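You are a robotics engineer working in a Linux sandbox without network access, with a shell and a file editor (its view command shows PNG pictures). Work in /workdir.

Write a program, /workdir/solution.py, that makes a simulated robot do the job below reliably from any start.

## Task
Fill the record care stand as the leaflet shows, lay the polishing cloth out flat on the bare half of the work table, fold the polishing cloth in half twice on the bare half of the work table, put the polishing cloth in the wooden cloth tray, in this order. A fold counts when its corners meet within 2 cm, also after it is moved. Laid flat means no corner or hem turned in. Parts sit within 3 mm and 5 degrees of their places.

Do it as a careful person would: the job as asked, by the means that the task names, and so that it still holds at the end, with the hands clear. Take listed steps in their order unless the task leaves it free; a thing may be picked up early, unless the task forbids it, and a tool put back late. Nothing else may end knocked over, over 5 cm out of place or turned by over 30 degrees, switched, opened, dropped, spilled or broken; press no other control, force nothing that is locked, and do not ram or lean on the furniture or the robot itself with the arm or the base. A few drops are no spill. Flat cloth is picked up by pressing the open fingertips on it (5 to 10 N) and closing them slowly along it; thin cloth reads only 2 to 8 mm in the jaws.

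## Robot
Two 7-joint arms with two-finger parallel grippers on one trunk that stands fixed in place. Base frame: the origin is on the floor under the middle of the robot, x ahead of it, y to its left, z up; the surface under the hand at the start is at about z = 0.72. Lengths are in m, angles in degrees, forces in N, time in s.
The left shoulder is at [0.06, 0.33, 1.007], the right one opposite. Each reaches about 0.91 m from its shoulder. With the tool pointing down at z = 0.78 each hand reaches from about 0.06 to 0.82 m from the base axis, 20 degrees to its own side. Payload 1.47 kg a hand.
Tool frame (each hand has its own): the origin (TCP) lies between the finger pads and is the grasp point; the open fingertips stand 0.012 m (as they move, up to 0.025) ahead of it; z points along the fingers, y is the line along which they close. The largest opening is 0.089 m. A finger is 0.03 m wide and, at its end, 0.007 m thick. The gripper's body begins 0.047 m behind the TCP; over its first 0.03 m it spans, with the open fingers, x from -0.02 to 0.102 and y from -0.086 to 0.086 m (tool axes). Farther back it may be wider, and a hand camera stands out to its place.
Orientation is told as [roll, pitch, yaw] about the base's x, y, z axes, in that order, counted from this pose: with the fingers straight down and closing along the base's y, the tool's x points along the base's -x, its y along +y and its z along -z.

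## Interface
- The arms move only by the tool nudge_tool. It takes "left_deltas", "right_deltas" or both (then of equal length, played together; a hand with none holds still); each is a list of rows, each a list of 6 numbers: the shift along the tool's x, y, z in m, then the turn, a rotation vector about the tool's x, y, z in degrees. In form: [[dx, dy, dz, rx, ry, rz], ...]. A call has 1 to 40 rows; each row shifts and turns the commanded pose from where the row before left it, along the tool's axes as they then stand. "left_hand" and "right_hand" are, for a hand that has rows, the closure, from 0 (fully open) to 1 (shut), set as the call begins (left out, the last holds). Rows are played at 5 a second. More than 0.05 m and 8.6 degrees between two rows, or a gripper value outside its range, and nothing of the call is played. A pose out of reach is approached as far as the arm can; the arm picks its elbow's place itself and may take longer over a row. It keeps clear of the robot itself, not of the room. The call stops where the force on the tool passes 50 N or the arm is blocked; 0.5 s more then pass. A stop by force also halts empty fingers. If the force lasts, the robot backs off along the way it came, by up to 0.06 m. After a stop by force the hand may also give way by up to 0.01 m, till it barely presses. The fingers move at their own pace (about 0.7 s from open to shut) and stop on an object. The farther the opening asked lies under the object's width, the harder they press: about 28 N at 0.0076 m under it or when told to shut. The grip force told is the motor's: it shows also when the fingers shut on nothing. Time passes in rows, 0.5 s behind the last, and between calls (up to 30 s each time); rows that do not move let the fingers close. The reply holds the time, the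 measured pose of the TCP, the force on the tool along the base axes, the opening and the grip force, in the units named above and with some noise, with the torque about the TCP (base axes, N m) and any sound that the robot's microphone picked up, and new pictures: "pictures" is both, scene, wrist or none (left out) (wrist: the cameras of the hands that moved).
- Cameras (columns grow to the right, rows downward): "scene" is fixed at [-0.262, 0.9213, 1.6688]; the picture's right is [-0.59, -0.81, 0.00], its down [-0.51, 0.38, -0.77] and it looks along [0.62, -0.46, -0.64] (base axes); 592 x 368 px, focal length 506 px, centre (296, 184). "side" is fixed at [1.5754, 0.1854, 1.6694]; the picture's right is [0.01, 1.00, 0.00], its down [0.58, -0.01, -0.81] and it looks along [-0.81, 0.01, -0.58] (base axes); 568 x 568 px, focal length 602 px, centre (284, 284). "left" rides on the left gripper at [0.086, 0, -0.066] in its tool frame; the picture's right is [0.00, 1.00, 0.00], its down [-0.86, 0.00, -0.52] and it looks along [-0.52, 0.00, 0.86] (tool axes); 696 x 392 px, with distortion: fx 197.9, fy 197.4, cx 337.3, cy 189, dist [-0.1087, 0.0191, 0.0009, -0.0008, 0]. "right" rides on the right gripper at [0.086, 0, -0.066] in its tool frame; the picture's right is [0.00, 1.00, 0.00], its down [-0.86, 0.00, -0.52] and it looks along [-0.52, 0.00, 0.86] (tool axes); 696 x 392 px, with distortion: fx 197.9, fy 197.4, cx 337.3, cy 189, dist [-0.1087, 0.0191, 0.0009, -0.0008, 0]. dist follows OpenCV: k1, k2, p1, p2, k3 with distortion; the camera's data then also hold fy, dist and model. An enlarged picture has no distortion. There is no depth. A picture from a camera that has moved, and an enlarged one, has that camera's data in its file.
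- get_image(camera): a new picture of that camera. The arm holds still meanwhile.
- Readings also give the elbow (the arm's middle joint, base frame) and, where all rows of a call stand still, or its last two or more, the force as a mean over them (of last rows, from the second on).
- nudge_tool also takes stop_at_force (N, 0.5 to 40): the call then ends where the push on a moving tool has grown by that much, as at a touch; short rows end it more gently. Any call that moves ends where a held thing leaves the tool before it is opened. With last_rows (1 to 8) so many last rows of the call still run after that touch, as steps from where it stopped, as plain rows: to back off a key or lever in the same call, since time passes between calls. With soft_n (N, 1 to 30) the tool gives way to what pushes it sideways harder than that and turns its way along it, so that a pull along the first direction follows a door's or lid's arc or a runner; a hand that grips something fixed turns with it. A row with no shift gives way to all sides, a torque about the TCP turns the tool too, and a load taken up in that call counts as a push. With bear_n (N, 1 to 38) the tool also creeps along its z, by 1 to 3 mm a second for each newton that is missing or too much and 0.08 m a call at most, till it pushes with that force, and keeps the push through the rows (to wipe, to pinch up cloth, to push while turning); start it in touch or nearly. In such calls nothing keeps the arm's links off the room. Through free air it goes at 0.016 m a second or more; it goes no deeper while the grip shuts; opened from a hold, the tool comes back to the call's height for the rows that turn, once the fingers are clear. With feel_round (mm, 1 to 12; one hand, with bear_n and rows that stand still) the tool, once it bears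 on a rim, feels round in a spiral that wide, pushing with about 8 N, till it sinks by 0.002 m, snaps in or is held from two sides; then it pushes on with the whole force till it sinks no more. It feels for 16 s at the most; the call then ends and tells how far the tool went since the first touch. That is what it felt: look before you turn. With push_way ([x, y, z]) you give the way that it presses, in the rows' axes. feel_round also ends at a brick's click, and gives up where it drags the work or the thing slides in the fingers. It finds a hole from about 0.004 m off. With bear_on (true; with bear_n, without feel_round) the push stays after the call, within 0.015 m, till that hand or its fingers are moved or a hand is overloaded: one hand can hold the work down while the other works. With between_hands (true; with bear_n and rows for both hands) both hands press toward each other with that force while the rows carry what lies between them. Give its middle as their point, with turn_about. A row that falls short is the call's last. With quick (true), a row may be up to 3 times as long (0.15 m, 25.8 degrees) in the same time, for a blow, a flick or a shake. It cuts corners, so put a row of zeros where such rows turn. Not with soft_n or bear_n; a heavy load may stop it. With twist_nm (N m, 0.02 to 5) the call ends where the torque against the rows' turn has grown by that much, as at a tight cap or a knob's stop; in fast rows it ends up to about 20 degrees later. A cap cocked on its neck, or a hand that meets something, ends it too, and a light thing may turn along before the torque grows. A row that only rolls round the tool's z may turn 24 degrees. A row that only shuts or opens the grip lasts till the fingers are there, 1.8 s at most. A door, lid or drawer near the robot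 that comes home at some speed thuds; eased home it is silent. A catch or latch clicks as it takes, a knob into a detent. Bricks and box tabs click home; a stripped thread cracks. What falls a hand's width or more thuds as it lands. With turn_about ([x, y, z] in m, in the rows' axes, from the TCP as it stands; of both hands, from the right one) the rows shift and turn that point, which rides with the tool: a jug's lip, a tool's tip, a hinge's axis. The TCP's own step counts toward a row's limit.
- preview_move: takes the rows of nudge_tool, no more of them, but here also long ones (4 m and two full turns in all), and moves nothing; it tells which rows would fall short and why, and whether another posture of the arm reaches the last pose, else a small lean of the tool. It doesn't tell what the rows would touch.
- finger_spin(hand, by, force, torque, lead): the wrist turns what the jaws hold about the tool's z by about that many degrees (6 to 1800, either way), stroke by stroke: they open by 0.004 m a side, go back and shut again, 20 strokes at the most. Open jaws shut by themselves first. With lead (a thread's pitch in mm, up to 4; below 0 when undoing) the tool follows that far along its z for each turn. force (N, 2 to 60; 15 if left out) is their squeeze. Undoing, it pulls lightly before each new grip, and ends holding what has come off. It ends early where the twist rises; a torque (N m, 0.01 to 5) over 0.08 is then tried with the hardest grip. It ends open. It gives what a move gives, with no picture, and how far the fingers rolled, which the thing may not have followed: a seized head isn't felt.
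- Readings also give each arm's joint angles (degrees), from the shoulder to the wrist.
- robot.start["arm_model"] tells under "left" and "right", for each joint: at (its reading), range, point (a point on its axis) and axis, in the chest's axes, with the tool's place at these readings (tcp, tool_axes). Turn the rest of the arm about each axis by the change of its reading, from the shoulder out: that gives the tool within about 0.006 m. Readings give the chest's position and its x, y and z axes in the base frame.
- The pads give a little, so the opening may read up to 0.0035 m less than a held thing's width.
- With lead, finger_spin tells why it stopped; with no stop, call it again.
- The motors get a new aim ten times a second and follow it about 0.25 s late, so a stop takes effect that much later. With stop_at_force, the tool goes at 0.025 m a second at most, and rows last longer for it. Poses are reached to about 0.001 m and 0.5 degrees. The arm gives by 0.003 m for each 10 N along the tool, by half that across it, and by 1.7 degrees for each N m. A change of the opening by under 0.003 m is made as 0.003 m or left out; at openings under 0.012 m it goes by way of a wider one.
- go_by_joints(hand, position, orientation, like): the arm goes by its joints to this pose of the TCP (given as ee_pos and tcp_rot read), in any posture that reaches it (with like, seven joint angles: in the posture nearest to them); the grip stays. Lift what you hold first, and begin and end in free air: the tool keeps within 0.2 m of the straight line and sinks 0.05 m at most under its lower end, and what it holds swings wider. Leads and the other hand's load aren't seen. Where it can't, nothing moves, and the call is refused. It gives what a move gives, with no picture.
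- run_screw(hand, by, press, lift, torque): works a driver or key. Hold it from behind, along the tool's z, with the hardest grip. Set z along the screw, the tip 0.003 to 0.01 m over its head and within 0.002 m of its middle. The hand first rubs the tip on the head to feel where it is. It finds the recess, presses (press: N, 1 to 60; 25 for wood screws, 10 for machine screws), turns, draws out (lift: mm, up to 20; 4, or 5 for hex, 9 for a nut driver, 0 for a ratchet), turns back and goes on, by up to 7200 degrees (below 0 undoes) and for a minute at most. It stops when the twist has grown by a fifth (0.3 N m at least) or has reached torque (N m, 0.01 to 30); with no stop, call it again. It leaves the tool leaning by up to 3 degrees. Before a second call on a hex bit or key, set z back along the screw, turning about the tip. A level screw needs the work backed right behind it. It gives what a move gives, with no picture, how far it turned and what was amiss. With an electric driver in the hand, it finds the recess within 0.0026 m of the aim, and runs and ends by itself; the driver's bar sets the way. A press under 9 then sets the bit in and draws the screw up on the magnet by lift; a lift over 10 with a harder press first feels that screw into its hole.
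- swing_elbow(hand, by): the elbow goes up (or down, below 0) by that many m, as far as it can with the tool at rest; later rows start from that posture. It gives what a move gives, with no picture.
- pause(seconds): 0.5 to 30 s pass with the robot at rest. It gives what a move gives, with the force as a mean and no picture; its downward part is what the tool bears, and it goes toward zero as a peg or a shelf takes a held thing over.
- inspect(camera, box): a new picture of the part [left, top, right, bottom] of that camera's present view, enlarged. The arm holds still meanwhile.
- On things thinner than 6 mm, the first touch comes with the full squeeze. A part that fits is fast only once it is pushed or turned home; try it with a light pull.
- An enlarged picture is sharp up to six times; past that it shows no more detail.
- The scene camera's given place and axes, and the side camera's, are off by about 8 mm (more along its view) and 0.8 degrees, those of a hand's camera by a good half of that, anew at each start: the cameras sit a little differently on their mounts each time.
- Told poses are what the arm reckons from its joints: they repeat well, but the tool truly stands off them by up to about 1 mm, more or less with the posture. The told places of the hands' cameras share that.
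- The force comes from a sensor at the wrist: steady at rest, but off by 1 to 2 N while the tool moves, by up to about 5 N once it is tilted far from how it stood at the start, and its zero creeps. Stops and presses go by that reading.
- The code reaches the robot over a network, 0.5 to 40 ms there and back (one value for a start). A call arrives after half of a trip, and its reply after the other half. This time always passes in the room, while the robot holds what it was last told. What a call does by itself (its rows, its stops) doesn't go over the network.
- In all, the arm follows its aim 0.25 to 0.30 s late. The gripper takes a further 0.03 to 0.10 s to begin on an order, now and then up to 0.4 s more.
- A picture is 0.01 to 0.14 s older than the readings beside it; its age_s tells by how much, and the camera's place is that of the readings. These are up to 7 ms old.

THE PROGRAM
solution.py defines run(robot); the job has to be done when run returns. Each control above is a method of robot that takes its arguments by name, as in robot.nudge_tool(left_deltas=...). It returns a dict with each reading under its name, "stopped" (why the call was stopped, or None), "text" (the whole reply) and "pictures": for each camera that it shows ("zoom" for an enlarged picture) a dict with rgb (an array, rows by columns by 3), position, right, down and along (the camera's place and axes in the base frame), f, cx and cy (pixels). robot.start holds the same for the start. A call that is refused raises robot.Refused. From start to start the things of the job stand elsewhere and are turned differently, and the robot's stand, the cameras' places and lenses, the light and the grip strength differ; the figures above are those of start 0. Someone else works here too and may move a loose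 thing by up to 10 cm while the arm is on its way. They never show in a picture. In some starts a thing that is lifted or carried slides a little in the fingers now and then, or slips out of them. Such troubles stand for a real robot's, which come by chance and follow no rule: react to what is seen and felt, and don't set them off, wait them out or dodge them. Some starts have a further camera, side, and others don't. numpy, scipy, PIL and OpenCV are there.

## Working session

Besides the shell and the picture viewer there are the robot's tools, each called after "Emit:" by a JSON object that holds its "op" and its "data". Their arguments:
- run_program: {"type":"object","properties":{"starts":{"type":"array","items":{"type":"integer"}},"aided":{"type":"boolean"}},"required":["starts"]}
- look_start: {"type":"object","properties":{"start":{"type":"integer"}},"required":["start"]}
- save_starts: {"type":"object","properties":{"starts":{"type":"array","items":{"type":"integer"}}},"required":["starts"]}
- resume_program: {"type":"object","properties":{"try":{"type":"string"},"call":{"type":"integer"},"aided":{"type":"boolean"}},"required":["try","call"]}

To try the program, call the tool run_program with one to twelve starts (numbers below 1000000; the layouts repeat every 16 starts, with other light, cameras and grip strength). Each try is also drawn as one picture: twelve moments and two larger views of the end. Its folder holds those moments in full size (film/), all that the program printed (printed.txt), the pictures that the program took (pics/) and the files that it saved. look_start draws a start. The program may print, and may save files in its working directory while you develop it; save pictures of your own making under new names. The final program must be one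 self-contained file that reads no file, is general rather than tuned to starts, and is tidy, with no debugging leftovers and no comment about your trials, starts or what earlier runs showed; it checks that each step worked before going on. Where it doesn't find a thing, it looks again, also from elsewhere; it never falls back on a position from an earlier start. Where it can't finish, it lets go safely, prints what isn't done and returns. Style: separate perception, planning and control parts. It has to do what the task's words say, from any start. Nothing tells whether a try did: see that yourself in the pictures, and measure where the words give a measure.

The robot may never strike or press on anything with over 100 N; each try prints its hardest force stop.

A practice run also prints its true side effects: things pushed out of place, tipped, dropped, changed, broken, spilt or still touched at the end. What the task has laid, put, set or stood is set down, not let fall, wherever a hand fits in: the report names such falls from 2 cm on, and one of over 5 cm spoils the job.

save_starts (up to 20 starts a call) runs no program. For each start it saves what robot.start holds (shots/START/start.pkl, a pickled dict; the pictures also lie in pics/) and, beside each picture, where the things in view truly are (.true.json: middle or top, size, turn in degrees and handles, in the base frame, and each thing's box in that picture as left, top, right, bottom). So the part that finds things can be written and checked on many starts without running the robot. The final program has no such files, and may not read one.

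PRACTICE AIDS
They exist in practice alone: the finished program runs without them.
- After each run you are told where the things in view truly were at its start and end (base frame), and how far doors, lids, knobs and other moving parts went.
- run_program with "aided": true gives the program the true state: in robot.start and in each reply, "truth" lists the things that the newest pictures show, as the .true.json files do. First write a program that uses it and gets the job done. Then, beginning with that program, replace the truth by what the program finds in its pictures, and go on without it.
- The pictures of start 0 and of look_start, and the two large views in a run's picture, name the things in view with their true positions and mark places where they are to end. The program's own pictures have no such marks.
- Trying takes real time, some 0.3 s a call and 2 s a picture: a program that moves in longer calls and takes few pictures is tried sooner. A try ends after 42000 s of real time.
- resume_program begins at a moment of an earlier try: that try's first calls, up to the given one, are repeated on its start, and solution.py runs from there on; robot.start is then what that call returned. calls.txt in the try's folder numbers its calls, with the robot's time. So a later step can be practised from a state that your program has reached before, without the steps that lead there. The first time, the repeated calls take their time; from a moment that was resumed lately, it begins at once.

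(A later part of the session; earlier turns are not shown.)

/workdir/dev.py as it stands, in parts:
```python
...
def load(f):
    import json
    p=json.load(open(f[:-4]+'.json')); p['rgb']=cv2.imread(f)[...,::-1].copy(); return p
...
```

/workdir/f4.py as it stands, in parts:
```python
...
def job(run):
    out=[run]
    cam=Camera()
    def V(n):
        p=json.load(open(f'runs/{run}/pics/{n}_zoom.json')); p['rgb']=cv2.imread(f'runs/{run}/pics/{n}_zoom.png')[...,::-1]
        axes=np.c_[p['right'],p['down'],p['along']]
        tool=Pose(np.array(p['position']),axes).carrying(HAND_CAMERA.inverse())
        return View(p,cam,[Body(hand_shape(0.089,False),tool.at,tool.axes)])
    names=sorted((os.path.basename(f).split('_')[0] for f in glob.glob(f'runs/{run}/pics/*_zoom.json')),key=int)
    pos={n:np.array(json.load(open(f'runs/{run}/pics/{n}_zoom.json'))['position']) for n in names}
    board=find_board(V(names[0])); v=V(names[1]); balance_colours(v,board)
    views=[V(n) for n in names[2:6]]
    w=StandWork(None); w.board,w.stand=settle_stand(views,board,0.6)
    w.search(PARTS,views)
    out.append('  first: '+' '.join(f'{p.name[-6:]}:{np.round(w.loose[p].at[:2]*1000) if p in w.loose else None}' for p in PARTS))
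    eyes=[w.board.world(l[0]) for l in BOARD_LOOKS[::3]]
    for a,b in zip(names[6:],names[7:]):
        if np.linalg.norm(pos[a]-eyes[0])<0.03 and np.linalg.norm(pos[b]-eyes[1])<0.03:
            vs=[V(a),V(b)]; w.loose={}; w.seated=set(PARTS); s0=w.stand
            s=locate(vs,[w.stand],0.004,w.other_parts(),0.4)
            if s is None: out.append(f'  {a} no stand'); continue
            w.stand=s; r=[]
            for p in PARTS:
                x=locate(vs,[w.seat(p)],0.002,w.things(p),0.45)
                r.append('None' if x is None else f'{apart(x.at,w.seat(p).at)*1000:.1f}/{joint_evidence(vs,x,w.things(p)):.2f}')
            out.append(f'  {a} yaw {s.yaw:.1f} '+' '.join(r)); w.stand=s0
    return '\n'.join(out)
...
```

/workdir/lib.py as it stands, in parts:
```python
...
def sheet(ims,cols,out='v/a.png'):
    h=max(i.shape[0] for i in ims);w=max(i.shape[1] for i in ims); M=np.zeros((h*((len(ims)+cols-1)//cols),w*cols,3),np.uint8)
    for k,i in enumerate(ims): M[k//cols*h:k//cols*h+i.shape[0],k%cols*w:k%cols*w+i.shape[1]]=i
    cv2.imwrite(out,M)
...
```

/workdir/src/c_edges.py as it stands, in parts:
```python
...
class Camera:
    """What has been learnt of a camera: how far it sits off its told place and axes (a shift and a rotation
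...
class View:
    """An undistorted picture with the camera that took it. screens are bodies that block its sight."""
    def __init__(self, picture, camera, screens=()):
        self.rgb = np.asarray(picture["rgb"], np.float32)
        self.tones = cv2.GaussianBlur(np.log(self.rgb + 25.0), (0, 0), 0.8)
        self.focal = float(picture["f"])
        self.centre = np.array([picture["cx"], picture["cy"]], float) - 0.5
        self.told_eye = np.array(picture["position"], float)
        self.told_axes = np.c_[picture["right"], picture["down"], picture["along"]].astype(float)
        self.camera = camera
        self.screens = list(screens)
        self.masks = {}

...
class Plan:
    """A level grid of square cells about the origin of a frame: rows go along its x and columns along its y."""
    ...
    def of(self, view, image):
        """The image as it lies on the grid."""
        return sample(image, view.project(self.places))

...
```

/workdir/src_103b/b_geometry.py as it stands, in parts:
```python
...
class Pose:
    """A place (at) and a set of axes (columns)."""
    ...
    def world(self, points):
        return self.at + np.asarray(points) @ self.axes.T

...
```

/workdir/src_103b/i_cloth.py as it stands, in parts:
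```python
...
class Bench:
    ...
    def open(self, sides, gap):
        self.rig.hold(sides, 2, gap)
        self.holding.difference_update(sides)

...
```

View /workdir/runs/103_start211/film.png

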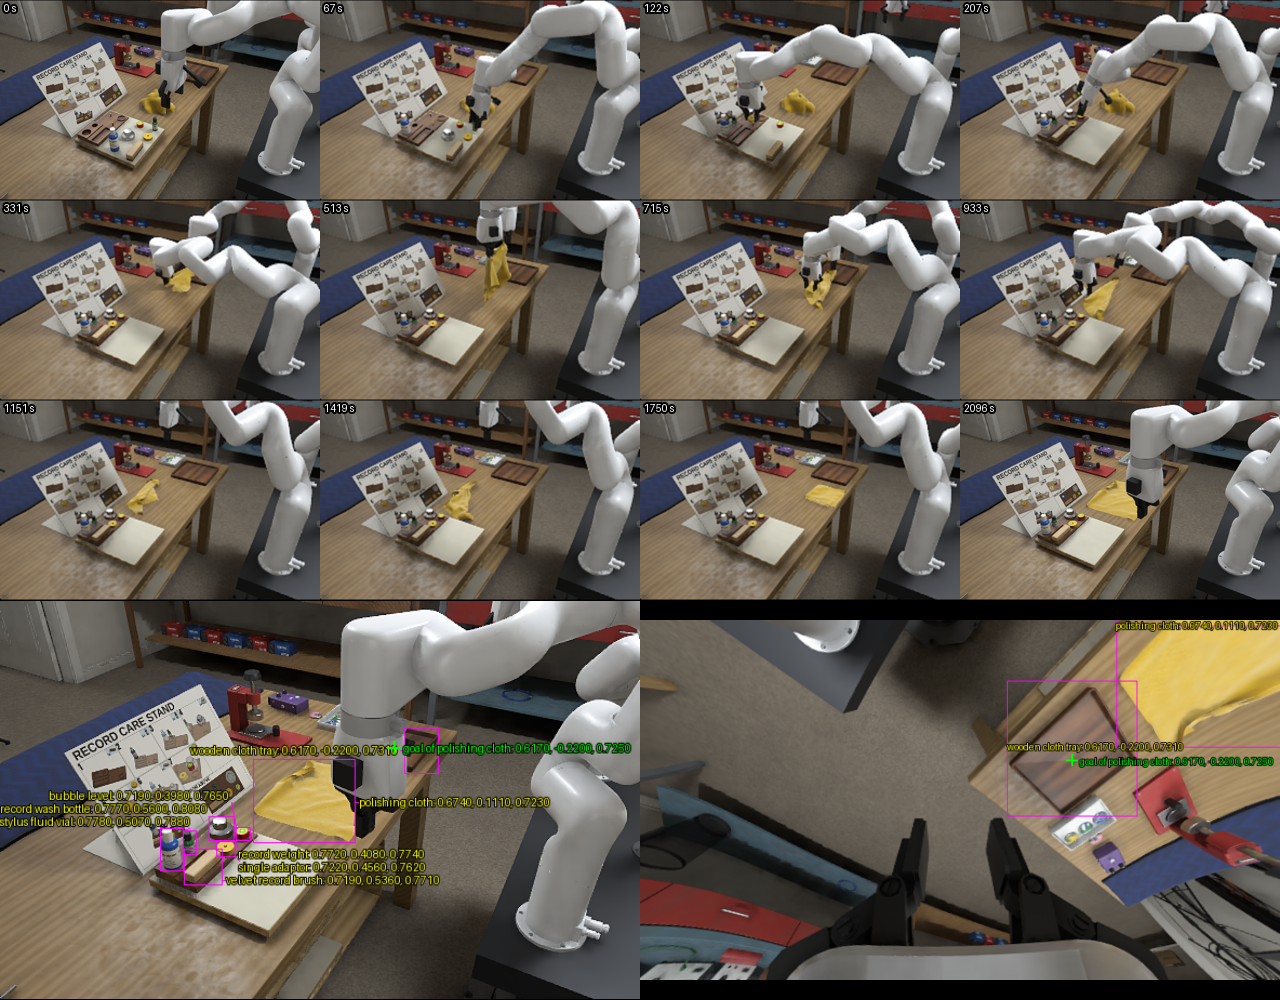

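```bash
cd /workdir; cat src/i_cloth.py
```

```text
# ======================================================================================
# The job, steps 2 to 4: the cloth
# ======================================================================================

BENCH_LOOKS = (([0.07, 0.0, 0.42], 0), ([0.20, 0.10, 0.33], 25), ([0.03, 0.14, 0.44], 10))
BENCH_MIDDLE = np.array([0.18, 0.0, 0.0])
BOTH = ("left", "right")
MOST_SPREADS = 3
ROUNDS = 90
PATIENCE = 1800


class Bench:
    """The bare strip of table between the board and the tray, and the hands' moves over it. Places are given
    in its frame: from the middle of its near edge, x into the table, y to the left, z up from the top."""

    def __init__(self, rig, board):
        self.rig = rig
        self.board = board
        self.frame = Pose(at_height(board.world([-0.2, -0.33, 0]), TABLE_Z), board.axes)
        self.tray = None
        self.width = 0.0
        self.holding = set()
        self.free_torques = {}

    def survey(self):
        """Finds the table's edge and the tray, and centres the frame between the tray and the board."""
        for eye, yaw in BENCH_LOOKS:
            self.bring_camera(eye, [0.12, 0, 0], yaw)
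            view = self.rig.look("left", self.frame.world([[x, y, 0] for x in (-0.08, 0.3) for y in (-0.5, 0.25)]))
            edge = find_table_edge(view, self.board)
            self.tray = edge and find_tray(view, edge)
            if self.tray:
                right, left = edge.local(self.tray.skin(0.05))[:, 1].max(), edge.local(self.board.skin(0.05))[:, 1].min()
                self.frame, self.width = edge.carrying(Pose([0, (left + right) / 2, 0])), left - right
                return
        raise Unfinished("the table's edge and the wooden cloth tray weren't found")

    def tray_lane(self):
        """The tray's middle, with x pointing from the bare strip into the tray."""
        tray = self.frame.relative(self.tray)
        return Pose(tray.at, about_up(wrapped(heading(tray.axes[:, 0]), 90) - 90))

    # ---- looking ----

    def bring_camera(self, eye, target, yaw):
        pose = look_pose("left", self.frame.world(eye), self.frame.world(target), heading(self.frame.axes[:, 0]) + yaw)
        self.travel({"left": pose} if self.holding else {"left": pose, "right": RESTING["right"]}, 0.18, {"left": 0.0})

    def view(self, look, middle):
        """A view of the table about a middle, from one of the BENCH_LOOKS or from part of the way toward that middle."""
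        eye, yaw = BENCH_LOOKS[look]
        self.bring_camera(eye + 0.45 * middle * LEFTWARD, middle + AHEAD * 0.02, yaw)
        return self.rig.look("left", self.frame.world(middle + [[x, y, 0] for x in (-0.21, 0.2) for y in (-0.27, 0.27)]))

    def follow_tray(self):
        """Brings the tray's place up to date."""
        view = self.rig.look("left", around(self.tray.at, 0.22))
        tray = fit_tray(view, self.tray) or find_tray(view, self.frame)
        if tray is None:
            self.survey()
        else:
            self.tray = tray

    def obstacles(self):
        """What a hand has to keep off besides the table: the board with its load, and a hand that holds the cloth."""
        return [Body(LADEN_BOARD, self.board.at, self.board.axes), *map(self.rig.hand, self.holding)]

    # ---- moving ----

    def move(self, paths, *pace, **options):
        """Moves hands as the rig does. A hand that has let go may still be stopped by the cloth leaving it; it then goes on."""
        stopped = self.rig.move(paths, *pace, **options)
        if stopped and any(f"({side} hand): the held thing left" in stopped for side in set(paths) - self.holding):
            stopped = self.rig.move(paths, *pace, **options)
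        if stopped:
            raise Setback(stopped)

    def tip(self, side):
        return self.frame.local(fingertips(self.rig.pose(side), self.rig.gap(side)))

    def travel(self, goals, height, gaps=None):
        """Takes hands to their goals, with the TCP at least so high over the table on the way."""
        paths = {}
        for side, goal in goals.items():
            ends = [within_reach(side, Pose(at_height(pose.at, max(pose.at[2], TABLE_Z + height)), pose.axes))
                    for pose in (self.rig.pose(side), goal)]
            paths[side] = [ends[0], *(within_reach(side, pose) for pose in between(side, *ends)), goal]
        longest = max(map(len, paths.values()))
        self.move({side: [path[round(k * (len(path) - 1) / (longest - 1))] for k in range(longest)] for side, path in paths.items()},
                  0.22, gaps, 1)

    def rest(self, *sides):
        self.travel({side: RESTING[side] for side in sides}, 0.2)

    def lead(self, tracks, speed, stance=None, **options):
        """Leads the fingertips of each hand along its track, in a stance or else with the yaw that it has."""
        def axes(side, point):
            return self.frame.axes @ tool_axes(0, 0, stance[side]) if side in (stance or ()) else upright(side, self.rig.pose(side), point)

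        return self.rig.move({side: [tip_pose(side, point, axes(side, point)) for point in self.frame.world(track)]
                              for side, track in tracks.items()}, speed, **options)

    def carry(self, tracks, speed, stance=None, **options):
        """Leads hands that hold the cloth, and makes sure that they still do."""
        stopped = self.lead(tracks, speed, stance, **options)
        if stopped:
            raise Setback(stopped)
        self.check_hold()

    def check_hold(self):
        if any(self.rig.gap(side) < 0.00015 for side in self.holding):
            raise Setback("the fingers don't hold the cloth")

    def hover(self, poses, gap, clear=0.004, outline=None):
        """Brings the fingertips down to just over each hand's pose, making sure that the cloth still has its outline,
        and notes the torques that the hands feel there in free air."""
        over = {side: pose.shifted(UP * 0.035) for side, pose in poses.items()}
        if len(poses) == 2:
            room = max(0.26 - apart(*(pose.at for pose in poses.values())), 0) / 2 * self.frame.axes[:, 1]
            over = {side: pose.shifted(SIDES[side] * room) for side, pose in over.items()}
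        self.travel(over, 0.09, dict.fromkeys(poses, gap))
        if outline and outline.disagreement(self.rig.look(next(iter(poses)))) > 0.001:
            raise Setback("the cloth has been moved")
        self.move({side: [pose.shifted(UP * 0.03)] for side, pose in poses.items()}, 0.07, rest=0)
        self.move({side: [pose.shifted(UP * clear)] for side, pose in poses.items()}, 0.07)
        self.free_torques.update({side: self.rig.torque(side) for side in poses})

    def touch(self, poses, gap, force, clear=0.004):
        """Brings the fingertips down at each hand's pose till they bear on the cloth."""
        self.hover(poses, gap, clear)
        self.bear(list(poses), force)

    def bear(self, sides, force):
        for _ in range(10):
            self.rig.hold(sides, 2, bear_n=force)
            if all(self.rig.force(side)[2] > 0.5 * force for side in sides):
                if any(self.tip(side)[2] > 0.03 for side in sides):
                    break
                return
        raise Setback("the fingertips don't bear on the cloth")

    def imbalance(self, side):
        """The torque by which one fingertip bears more than the other."""
        return (self.rig.torque(side) - self.free_torques[side])[0]

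    def level(self, sides, force, gap=None):
        """Rolls hands that bear on the cloth so that both fingertips press alike, while the fingers go to the opening gap."""
        rows = {side: [[0.0, 0.0, 0.0, float(np.clip(3.0 * self.imbalance(side), -0.7, 0.7)), 0.0, 0.0], [0.0] * 6, [0.0] * 6] for side in sides}
        self.rig.play(rows, None if gap is None else dict.fromkeys(sides, gap), bear_n=force)

    def bear_evenly(self, sides, force):
        self.bear(sides, force)
        for _ in range(3):
            if max(abs(self.imbalance(side)) / self.rig.gap(side) for side in sides) < 0.15 * force:
                break
            self.level(sides, force)

    def gather(self, sides, opening, force=PINCH_FORCE, last_force=None):
        """Presses the open fingertips on the cloth and shuts them along it, step by step.
        Easing to a small last_force lets lower layers drop out of the ridge."""
        self.holding.update(sides)
        self.bear_evenly(sides, force)
        for gap in np.arange(opening - 0.008, 0.02, -0.008):
            self.level(sides, force, gap)
        if last_force:
            self.rig.hold(sides, 2, bear_n=last_force)
        self.level(sides, last_force or force, 0.0)
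        self.check_hold()

    def firm_up(self, side, force, squeeze):
        """Shuts the fingers anew on the ridge that they have raised, if they don't squeeze it so hard."""
        for _ in range(2):
            if self.rig.grip(side) < squeeze:
                self.rig.hold([side], 1, bear_n=force)
            if self.rig.grip(side) >= squeeze:
                break
            for gap in (0.014, 0.0):
                self.rig.hold([side], 2, gap, bear_n=force)

    def pinch(self, poses, opening, clear=0.004, outline=None, force=PINCH_FORCE, last_force=None, squeeze=2):
        """Pinches the cloth up at each hand's pose and lifts it a little."""
        self.hover(poses, opening, clear, outline)
        self.gather(list(poses), opening, force, last_force)
        for side in poses:
            self.firm_up(side, last_force or force, squeeze)
        self.move({side: [self.rig.pose(side).shifted(UP * 0.025)] for side in poses}, 0.08, rest=0)
        self.check_hold()

    def open(self, sides, gap):
        self.rig.hold(sides, 2, gap)
        self.holding.difference_update(sides)

    def let_go(self, sides, gap=0.04, sweep=(0, 0, 0)):
        """Opens the fingers where they are, sweeps them aside and lifts them out of the cloth."""
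        self.open(sides, gap)
        paths = {}
        for side in sides:
            pose = self.rig.pose(side)
            tip = fingertips(pose) + self.frame.axes @ sweep
            paths[side] = [tip_pose(side, tip, pose.axes), tip_pose(side, tip + UP * 0.08, upright(side, pose, tip))]
        self.move(paths, 0.11, rest=0)

    def put_down(self):
        """Lays whatever the hands hold on the strip, and lets go of it there."""
        if self.holding:
            middle = np.mean([self.tip(side) for side in self.holding], axis=0)
            if middle[2] < 0.04 and middle[0] > 0.03 and abs(middle[1]) < 0.2:
                track = np.array([at_height(middle, 0.012)])
            else:
                track = np.array([at_height(middle, max(middle[2], 0.06)), [0.27, 0, 0.06], [0.27, 0, 0.025]])
            self.lead({side: track + at_height(self.tip(side) - middle, 0) for side in self.holding}, 0.12, rest=1)
            self.let_go(list(self.holding))

    def rest_free_hands(self):
        """Takes each hand that holds nothing to its resting place, by the joints if its arm is in a tight posture."""
        for side in sorted(set(BOTH) - self.holding, key=lambda side: -self.tip(side)[2]):
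            try:
                self.rest(side)
            except Setback:
                pose = self.rig.pose(side)
                self.move({side: [within_reach(side, Pose(at_height(pose.at, RESTING[side].at[2]), pose.axes))]}, 0.15)
                self.rig.take_posture(side, RESTING[side].at.tolist(), tool_yaw(RESTING[side].axes))

    def withdraw(self):
        """Lays down whatever the hands hold and takes them away, as far as that can be done."""
        for step in (self.rest_free_hands, self.put_down, self.rest_free_hands):
            with contextlib.suppress(Setback, self.rig.robot.Refused):
                step()

    def press(self, points):
        """Presses each hand's shut fingers on the cloth at its point."""
        self.touch({side: press_pose(side, self.frame, point) for side, point in points.items()}, 0.0, 4)

    def slide(self, points):
        """Slides each hand that presses on the cloth to its point."""
        self.move({side: [press_pose(side, self.frame, point)] for side, point in points.items()}, 0.07, rest=1, bear_n=4)

    def lift_off(self, sides, height=0.08):
        self.move({side: [within_reach(side, self.rig.pose(side).shifted(UP * height))] for side in sides}, 0.17, rest=0)

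    def shift_cloth(self, start, goal):
        """Presses the left hand's open fingers on the cloth and slides and turns it from one pose to another.
        It leaves the table's edge first, and goes sideways last."""
        turn = wrapped(heading(goal.axes[:, 0]) - heading(start.axes[:, 0]))
        shifts = (goal.at - start.at) * [[1, 0, 0], [1, 1, 0]] @ self.frame.axes.T
        pose = pinch_pose("left", self.frame.world(start.at), heading(self.frame.carrying(start).axes[:, 1]), 0.08, 175 - turn / 2)
        if pose is None:
            raise Setback("the cloth is out of reach")
        self.touch({"left": pose}, 0.08, 5)
        pose = self.rig.pose("left")
        path = [Pose(pose.at + shift, about_up(share * turn) @ pose.axes) for shift, share in zip(shifts, (0.4, 1.0))]
        self.rig.move({"left": path}, 0.07, rest=1, bear_n=5)
        self.lift_off(["left"])


class ClothWork:
    """Lays the cloth flat, folds it twice and puts it in the tray."""

    def __init__(self, rig, bench):
        self.rig = rig
        self.bench = bench
        self.folds = 0
        self.crease = 0.0
        self.is_put = False
        self.remedies = []
        self.setbacks = 0
        self.spreads = 0
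        self.tail = -AHEAD

    def observe(self, looks=(0,), middle=BENCH_MIDDLE):
        views = [self.bench.view(look, middle) for look in looks]
        return Outline(views, self.bench.frame, middle + UP * (0.0015 + 0.0025 * self.folds))

    def find_cloth(self):
        """The cloth's outline, on the bare strip or in the tray, from one place after another."""
        middles = [BENCH_MIDDLE, at_height(self.bench.tray_lane().at, TRAY_FLOOR)]
        for look in range(len(BENCH_LOOKS)):
            for middle in middles[::-1] if self.is_put else middles:
                outline = self.observe((look,), middle)
                if outline.area > 0.005:
                    return outline
        raise Unfinished("the polishing cloth isn't to be seen")

    def carry_both(self, track, span, speed, stance=None, step=0.0):
        """Leads both hands along a track, so far apart along the bench's y, and the right one higher by step."""
        self.bench.carry({"left": np.array(track) + [0, span / 2, 0], "right": np.array(track) + [0, -span / 2, step]},
                         speed, stance)

    def span(self):
        return apart(self.bench.tip("left"), self.bench.tip("right"))

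    def midway(self):
        return (self.bench.tip("left") + self.bench.tip("right")) / 2

    # ---- laying flat ----

    def take_by(self, grips, clear, **forces):
        """Pinches the cloth with the right hand at one of the grips: the first in reach, or a later one after a setback."""
< truncated lines 301-362 >
...      self.trail([[0.15, -0.2, 0.1], [0.15, -0.31, 0.05]])
        outline = self.observe_held()
        grip = shoulder_grip(outline, bench.tip("right"), range(-45, 46))
        self.note(outline, grip)
        if grip is None:
            bench.rest("left")
            self.lay_out()
            return
        self.spread_by(grip)
        outline, held = self.observe_held(), bench.tip("right")
        grip = None if open_hem(outline) else shoulder_grip(outline, held, range(10, 100)) or shoulder_grip(outline, held, range(-70, -10))
        self.note(outline, grip)
        if grip is not None:
            self.spread_by(grip)
        bench.let_go(["right"])

    def unfold(self, outline):
        """Begins anew with cloth that isn't folded neatly, from the free corner of its top layer."""
        self.tail = fit_oblong(outline, SIZES[self.folds], self.crease).axes @ (LEFTWARD - AHEAD)
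        self.folds, self.is_put, self.remedies, self.spreads = 0, False, [], 1
        self.spread(outline, 0.013, force=8, last_force=3)

    def turn_over(self, pinches, stance):
        """Lifts the cloth by its near hem and lays it on its other face, combing it over the table's edge."""
        self.bench.pinch(pinches, CREASE_OPENING, force=8)
        self.carry_both([at_height(self.midway(), 0.06), [0.1, 0, 0.27], [-0.05, 0, 0.27], [-0.05, 0, 0.15], [0.04, 0, 0.06],
                         [0.27, 0, 0.025], [0.285, 0, 0.015]], self.span() - 0.002, 0.15, stance)
        self.bench.let_go(BOTH)

    def lift_by_near_hem(self, outline, pinches, stance):
        """Lifts the cloth by its near hem till it hangs free, and lays it down again."""
        self.bench.pinch(pinches, CREASE_OPENING, force=8)
        self.peek('hem')
        self.carry_both([self.midway() + [0.01, 0, 0.03], [0.2, 0, 0.2], [0.27, 0, 0.275]], self.span() - 0.002, 0.15, stance)
        self.lay_down(outline, stance)

    def swing_round(self, outline, pinches):
        """Lifts the cloth by its right hem, swings that round to where the near hem was, and lays the cloth down again."""
        bench = self.bench
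        bench.pinch({"left": pinches["left"]}, CREASE_OPENING, force=8)
        bench.move({"left": [leaning_back("left", self.rig.pose("left"), 25)]}, 0.1, rest=0)
        bench.pinch({"right": pinches["right"]}, CREASE_OPENING, force=8)
        self.peek('hem')
        span = self.span() - 0.002
        for turn, middle in ((60, [0.17, -0.08, 0.12]), (30, [0.18, -0.04, 0.22]), (0, [0.27, 0, 0.275])):
            bench.carry({side: [middle + sign * span / 2 * about_up(turn)[:, 1]] for side, sign in SIDES.items()},
                        0.17, {side: yaw + turn for side, yaw in NARROW.items()}, rest=0)
        self.lay_down(outline, NARROW)

    def lay_down(self, outline, stance):
        """Lays the hanging cloth down toward the robot till the hem in the hands hangs over the table's edge.
        One hand after the other lets go and presses on the far part, and then both draw the hem back over the edge."""
        bench = self.bench
        span = self.stretch(stance) if self.span() < 0.25 else self.span()
        self.carry_both([[0.325, 0, 0.278]], span, 0.15, stance)
        self.carry_both([[0.32, 0, 0.256], [0.285, 0, 0.236], [0.245, 0, 0.22], [0.205, 0, 0.198], [0.08, 0, 0.078], [0.02, 0, 0.05],
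                         [-0.022, 0, 0.046], [-0.02, 0, 0.02], [-0.014, 0, 0.008]], span, 0.12, stance)
        for side, sign in SIDES.items():
            bench.let_go([side], 0.03, [-0.012, 0, 0])
            bench.press({side: [0.14, sign * 0.13, 0]})
            if bench.holding and outline.later_share(self.rig.look(side), fingertips(self.rig.pose(side))) < 0.6:
                raise Setback("too little of the cloth lies on the table")
        bench.slide({side: [0.262, sign * 0.13, 0] for side, sign in SIDES.items()})
        bench.lift_off(BOTH)

    def pull_in(self, outline):
        """Slides cloth that hangs over the table's edge onto the table."""
        start = outline.centre + AHEAD * 0.04
        self.bench.press({"left": start})
        self.bench.slide({"left": [start[0] + np.clip(0.33 - outline.points[:, 0].max(), 0.02, 0.08), 0, 0]})
        self.bench.lift_off(["left"])

    def smooth(self, outline, square):
        """Slides the near hem over the table's edge, which opens what is tucked under there. Then one hand after
        the other goes to a far corner, and both draw these corners apart and pull the cloth back by them."""
        bench, points = self.bench, square.local(outline.points)
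        near = points[:, 0].min()
        slid = Pose([-0.055 - near, 0, 0])
        holds = {side: [near + 0.085, sign * 0.13, 0] for side, sign in SIDES.items()}
        bench.press({side: square.world(hold) for side, hold in holds.items()})
        bench.slide({side: slid.world(hold) for side, hold in holds.items()})
        corners = {side: slid.world(points[(points @ [1, sign, 0]).argmax()] - [0.012, sign * 0.002, 0]) for side, sign in SIDES.items()}
        for side in BOTH:
            bench.press({side: corners[side]})
        self.peek('corners')
        for pull in (0, 0.322 - max(corner[0] for corner in corners.values())):
            bench.slide({side: [corners[side][0] + pull, sign * (HALF + 0.001), 0] for side, sign in SIDES.items()})
        bench.lift_off(BOTH)

    def iron(self, oblong, hem):
        """Walks the shut fingers outward over both corners of the hem that lies at this x of an oblong, and presses at
        each step. That opens a corner that is turned up, and takes the curl out of it."""
        bench = self.bench
        steps = [{side: press_pose(side, bench.frame, oblong.world([hem - np.copysign(deep, hem), sign * (HALF - wide), 0]))
                  for side, sign in SIDES.items()} for deep, wide in IRON_INSETS]
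        bench.hover(steps[0], 0.0, 0.005)
        for step in zip(steps, steps[1:]):
            bench.move({side: [poses[side].shifted(UP * 0.005) for poses in step] for side in BOTH}, 0.05, rest=0)
            bench.bear(BOTH, 10)
            bench.lift_off(BOTH, 0.012)
        bench.lift_off(BOTH)

    def flatten(self, outline, square):
        """Applies the first suitable remedy for which the hands find a hold. Failing that, it spreads the cloth anew."""
        near, side = near_pinches(self.bench.frame, outline), side_pinches(self.bench.frame, outline)
        steps = {"pull": partial(self.pull_in, outline),
                 "smooth": partial(self.smooth, outline, square),
                 "iron": partial(self.iron, square, HALF * CORNERS[faults(outline, square).argmax(), 0]),
                 "lift": near and partial(self.lift_by_near_hem, outline, *near),
                 "turn": near and partial(self.turn_over, *near),
                 "swing": side and partial(self.swing_round, outline, side)}
        remedy = next(filter(steps.get, suitable_remedies(outline, square, self.remedies)), None)
        if remedy:
            self.remedies.append(remedy)
            steps[remedy]()
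        elif self.spreads >= MOST_SPREADS:
            self.remedies, self.spreads = [], 0
            self.loosen(outline)
        else:
            self.remedies, self.spreads = [], self.spreads + 1
            self.spread(outline)

    # ---- folding ----

    def fold_first(self, outline, pinches):
        """Lifts the cloth by its middle line, so that it hangs in half, and combs it over the table's edge as it lays it down."""
        bench = self.bench
        bench.pinch(pinches, CREASE_OPENING, outline=outline)
        span = self.span() - 0.001
        self.carry_both([at_height(self.midway(), 0.06), at_height(self.midway(), 0.16), [-0.04, 0, 0.16]], span, 0.15, WIDE)
        self.carry_both([[-0.04, 0, 0.06], [0.0, 0, 0.03], [0.05, 0, 0.012], [0.16, 0, 0.005]], span, 0.12, WIDE)
        bench.open(BOTH, 0.018)
        self.folds, self.crease, self.remedies = 1, 0.0, []
        self.carry_both([[0.165, 0, 0.014], [0.183, 0, 0.012], [0.191, 0, 0.0015]], span, 0.06, WIDE)
        bench.lift_off(BOTH)

    def straighten(self, strip, goal):
        """Draws the folded strip a little toward its goal by one end, which takes waves out of it."""
        self.remedies.append("straighten")
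        way = np.copysign(1, strip.local(goal.at)[1]) * LEFTWARD
        self.bench.press({"left": strip.world(way * (HALF - 0.04))})
        self.bench.slide({"left": strip.world(way * (HALF - 0.021))})
        self.bench.lift_off(["left"])

    def fold_second(self, outline, strip):
        """Folds the strip in the same way. The right hand pinches the first crease, which has both layers, and draws the
        strip along by it. That raises a ridge of both layers right across, which the left hand takes at the hems."""
        bench = self.bench
        line = bench.frame.carrying(strip).carrying(Pose(np.zeros(3), about_up(90)))
        over_hems = close_pinch("left", line, 0.068, 0.0).shifted(UP * 0.012)
        bench.hover({"left": over_hems, "right": close_pinch("right", line, -0.07, CREASE_OPENING)}, CREASE_OPENING, outline=outline)
        bench.gather(["right"], CREASE_OPENING, 15)
        self.peek('ridge')
        over_crease = close_pinch("right", line, -0.07, 0.0).shifted(UP * 0.02)
        for draw in np.outer((0.0, -RIDGE_DRAW), line.axes[:, 1]):
            bench.move({"left": [over_hems.shifted(draw)], "right": [over_crease.shifted(draw)]}, 0.05, {"left": 0.07}, rest=1)
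        bench.check_hold()
        self.peek('drawn')
        bench.holding.add("left")
        self.rig.hold(["left"], 3, 0.0)
        self.peek('pinched')
        bench.check_hold()
        span, middle, lane = self.span() - 0.001, at_height(self.midway(), 0), -0.095 * LEFTWARD
        self.carry_both([middle + UP * 0.06, middle + UP * 0.15, lane + [-0.04, 0, 0.15]], span, 0.15, CLOSE, 0.006)
        self.carry_both(lane + [[-0.04, 0, 0.06], [0.0, 0, 0.035], [0.05, 0, 0.02], [0.15, 0, 0.016]], span, 0.12, CLOSE, 0.006)
        bench.open(BOTH, 0.018)
        self.folds, self.crease, self.remedies = 2, 0.0, []
        self.carry_both([self.midway() + UP * 0.06], span, 0.15, CLOSE)
        self.carry_both([self.midway() + UP * 0.04], 0.28, 0.2, CLOSE)

    def take_crease(self, outline, packet):
        """Takes the twice folded cloth with the right hand by the middle of its last crease."""
        bench = self.bench
        bench.rest("left")
        bench.hover({"right": bench.frame.carrying(crease_pinch(packet))}, EDGE_OPENING, 0.005, outline)
        bench.bear(["right"], 5)
        bench.holding.add("right")
        for gap in (EDGE_OPENING - 0.012, 0.0):
            self.rig.hold(["right"], 2, gap, bear_n=5)
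        self.peek('taken')
        if not 0.0013 < self.rig.gap("right") < 0.008:
            bench.let_go(["right"], EDGE_OPENING)
            raise Setback("the fingers haven't taken the crease")

    def settle(self, outline, packet):
        """Lifts the twice folded cloth by its last crease and draws it along, which brings its layers in line."""
        self.remedies.append("settle")
        self.take_crease(outline, packet)
        track = at_height(self.bench.tip("right"), 0) + [[0.0, 0, 0.03], [0.0, 0, 0.06], [0.05, 0, 0.05], [0.08, 0, 0.02], [0.09, 0, 0.008]]
        self.bench.carry({"right": track}, 0.08)
        self.bench.let_go(["right"], 0.024)

    def shift(self, pose, goal):
        self.bench.shift_cloth(pose, goal)
        self.crease = heading(goal.axes[:, 0])

    # ---- putting away ----

    def put_away(self, outline, packet):
        """Takes the folded cloth by its last crease and draws it over the rim into the tray."""
        bench, tray = self.bench, self.bench.tray_lane()
        self.take_crease(outline, packet)
        rim, end, stance = -TRAY_ROOM / 2, HALF / 2 - 0.014, heading(tray.axes[:, 0]) - 90
        track = [[rim - 0.015, 0, 0.045], [rim + 0.03, 0, 0.045], [0, 0, 0.03], [end - 0.003, 0, 0.018], [end, 0, 0.012]]
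        bench.carry({"right": [bench.tip("right") + 0.012 * packet.axes[:, 0] + UP * 0.025, *tray.world(track)]}, 0.08, {"right": stance})
        self.is_put = True
        bench.let_go(["right"], 0.024)

    # ---- the order of things ----

    def go_on_unfolded(self, outline):
        square = fit_oblong(outline, SIZES[0])
        pinches = paired_pinches(self.bench.frame, square, CLOTH_SIDE - 2 * SIDE_INSET, WIDE)
        if pinches and faults(outline, square).max() <= (FLAT_WITHIN if self.remedies[-1:] == ["iron"] else NEAT_WITHIN):
            self.fold_first(outline, pinches)
        else:
            self.flatten(outline, square)

    def go_on_folded_once(self, outline):
        strip, goal = find_folded(outline, 1, self.crease), Pose([HALF + 0.018, -0.04, 0], about_up(-90))
        if strip is None and self.remedies.count("straighten") < 3 and abs(outline.area / CLOTH_SIDE ** 2 - 0.5) < 0.04:
            self.straighten(fit_oblong(outline, SIZES[1], self.crease), goal)
        elif strip is None:
            self.unfold(outline)
        elif "iron" not in self.remedies:
            self.remedies.append("iron")
            self.iron(strip, -HALF / 2)
        elif lies_at(strip, goal, 0.015, 4):
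            self.fold_second(outline, strip)
        else:
            self.shift(strip, goal)

    def go_on_folded_twice(self, outline):
        packet = find_folded(outline, 2, self.crease)
        goal = self.bench.tray_lane().carrying(Pose([-(TRAY_ROOM + HALF) / 2 - 0.04, 0, 0]))
        if packet is None or self.is_put:
            self.unfold(outline)
        elif not self.remedies:
            self.settle(outline, packet)
        elif lies_at(packet, goal, 0.015, 6):
            self.put_away(outline, packet)
        else:
            self.shift(packet, goal)

    def take_next_step(self):
        """Looks how the cloth lies and takes the step that is due. Returns whether all is done."""
        outline = self.find_cloth()
        self.report(outline)
        if self.folds == 2:
            self.bench.follow_tray()
            if lies_in_tray(outline, self.bench.tray_lane()):
                return True
        (self.go_on_unfolded, self.go_on_folded_once, self.go_on_folded_twice)[self.folds](outline)
        return False

    def finish(self):
        """Takes step after step. It gives up on cloth that isn't flat after PATIENCE seconds."""
        self.bench.survey()
        trouble, deadline = "the cloth doesn't come to lie as it should", self.rig.time + PATIENCE
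        for _ in range(ROUNDS):
            if not self.folds and self.rig.time > deadline:
                break
            try:
                if self.take_next_step():
                    return
                self.setbacks = 0
            except Setback as setback:
                trouble = str(setback)
                self.setbacks += 1
                self.bench.withdraw()
        raise Unfinished(trouble)
```

```bash
cd /workdir; sed -n 296,366p src/i_cloth.py; cat > f5.py <<'E'
from lib import *
import sys
run,edge,by=sys.argv[1],float(sys.argv[2]),float(sys.argv[3]); a,b=int(sys.argv[4]),int(sys.argv[5])
names=sorted((os.path.basename(f).split('_')[0] for f in glob.glob(f'runs/{run}/pics/*_zoom.json')),key=int)
times=[l.split() for l in open(f'runs/{run}/calls.txt') if 'inspect' in l]
print(len(names),len(times))
ims=[]
fr=Pose([edge,by-0.35,0.72])
for n,t in zip(names,times):
    p=json.load(open(f'runs/{run}/pics/{n}_zoom.json'))
    if float(t[1])<a or float(t[1])>b: continue
    p['rgb']=cv2.imread(f'runs/{run}/pics/{n}_zoom.png')[...,::-1]
    v=View(p,Camera())
    pl=Plan(Pose(fr.world([0.17,0,0])),0.29,0.0027)
    im=pl.of(v,v.rgb)[::-1,::-1,::-1].astype(np.uint8).copy()
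    top=abs(p['position'][2]-1.14)<0.03 and abs(p['position'][0]-edge-0.07)<0.04
    if not top and len(sys.argv)<=6: continue
    cv2.putText(im,f'{n} {float(t[1]):.0f}s c{t[0]}',(2,12),0,.42,(255,255,255) if top else (255,0,255),1); ims.append(im)
print(len(ims)); sheet(ims,8)
E
python f5.py 103_start211 .47 .48 250 2200
```

```text
    # ---- laying flat ----

    def take_by(self, grips, clear, **forces):
        """Pinches the cloth with the right hand at one of the grips: the first in reach, or a later one after a setback."""
        bench = self.bench
        choices = ((grip_pose("right", bench.frame.carrying(grip), opening, bench.obstacles()), opening) for grip, opening in grips)
        choices = list(itertools.islice((choice for choice in choices if choice[0]), self.setbacks + 1))
        if not choices:
            raise Setback("the cloth is out of reach")
        bench.rest("left")
        bench.pinch({"right": choices[-1][0]}, choices[-1][1], clear, **forces)
        self.peek('first')

    def trail(self, track):
        """Lifts what the right hand holds till it hangs free, and lays it out toward the tray in a long shape."""
        self.bench.carry({"right": [self.bench.tip("right") + UP * 0.08, [0.14, 0.06, 0.40], [0.14, 0.08, 0.40], [0.14, 0.02, 0.34], *track]}, 0.17)

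    def lay_out(self):
        """Lays what the right hand holds on the strip, so that its lowest point, which is a corner, lies at the left."""
        self.trail([[0.15, -0.11, 0.1], [0.15, -0.17, 0.012]])
        self.bench.let_go(["right"])
        self.tail = LEFTWARD

    def loosen(self, outline):
        """Lifts the top layer by its middle, so that folds fall open, and lays the cloth out again."""
        self.take_by([(middle_grip(outline, self.bench.tray_lane()), CREASE_OPENING)], 0.02, force=7, last_force=3)
        self.lay_out()

    def stretch(self, stance=None):
        """Draws the hands apart till the cloth between them is taut. Returns the span at which they can carry it."""
        middle = self.midway()
        self.bench.lead({side: [middle + sign * 0.17 * LEFTWARD] for side, sign in SIDES.items()}, 0.05, stance, rest=0, stop_at_force=2.5)
        self.bench.check_hold()
        return self.span() - 0.006

    def spread_by(self, grip):
        """Takes a grip with the left hand, stretches the cloth between both hands and combs it over the table's edge.
        The right hand keeps hold."""
        bench = self.bench
        pose = grip_pose("left", bench.frame.carrying(grip), CREASE_OPENING, bench.obstacles())
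        if pose is None:
            raise Setback("the cloth is out of reach")
        bench.pinch({"left": pose}, CREASE_OPENING, 0.006, force=8, last_force=3, squeeze=15)
        self.peek('second')
        middles = np.linspace(at_height(self.midway(), 0.1), [0.1, 0, 0.3], 3)
        ways = np.linspace(heading(bench.tip("left") - bench.tip("right")) % 360, 90, 3)
        arms = np.array([about_up(way)[:, 0] for way in ways]) * (self.span() - 0.003) / 2
        bench.carry({side: middles + sign * arms for side, sign in SIDES.items()}, 0.17, rest=0)
        self.carry_both([[0.1, 0, 0.33]], self.span(), 0.17, {"left": WIDE["left"]})
        self.carry_both([[-0.05, 0, 0.33], [-0.05, 0, 0.2], [0.04, 0, 0.08], [0.14, 0, 0.04], [0.29, 0, 0.03], [0.3, 0, 0.015]],
                        self.stretch(), 0.17)
        bench.let_go(["left"])

    def observe_held(self):
        """The outline of the cloth, which has to reach up to the right hand."""
        outline = self.observe()
        if outline.gap(self.bench.tip("right"))[0] > 0.09:
            raise Setback("the cloth has slipped out of the fingers")
        return outline

    def spread(self, outline, clear=0.007, **forces):
        """Opens the cloth out, so that a hem lies open on its near side."""
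        bench = self.bench
        self.take_by(tip_grips(self.observe((0, 1), outline.middle), bench.tray_lane(), self.tail), clear, **forces)
        self.tail = -AHEAD
        self.trail([[0.15, -0.2, 0.1], [0.15, -0.31, 0.05]])
        outline = self.observe_held()
        grip = shoulder_grip(outline, bench.tip("right"), range(-45, 46))
        self.note(outline, grip)
        if grip is None:
            bench.rest("left")
126 126
62
```

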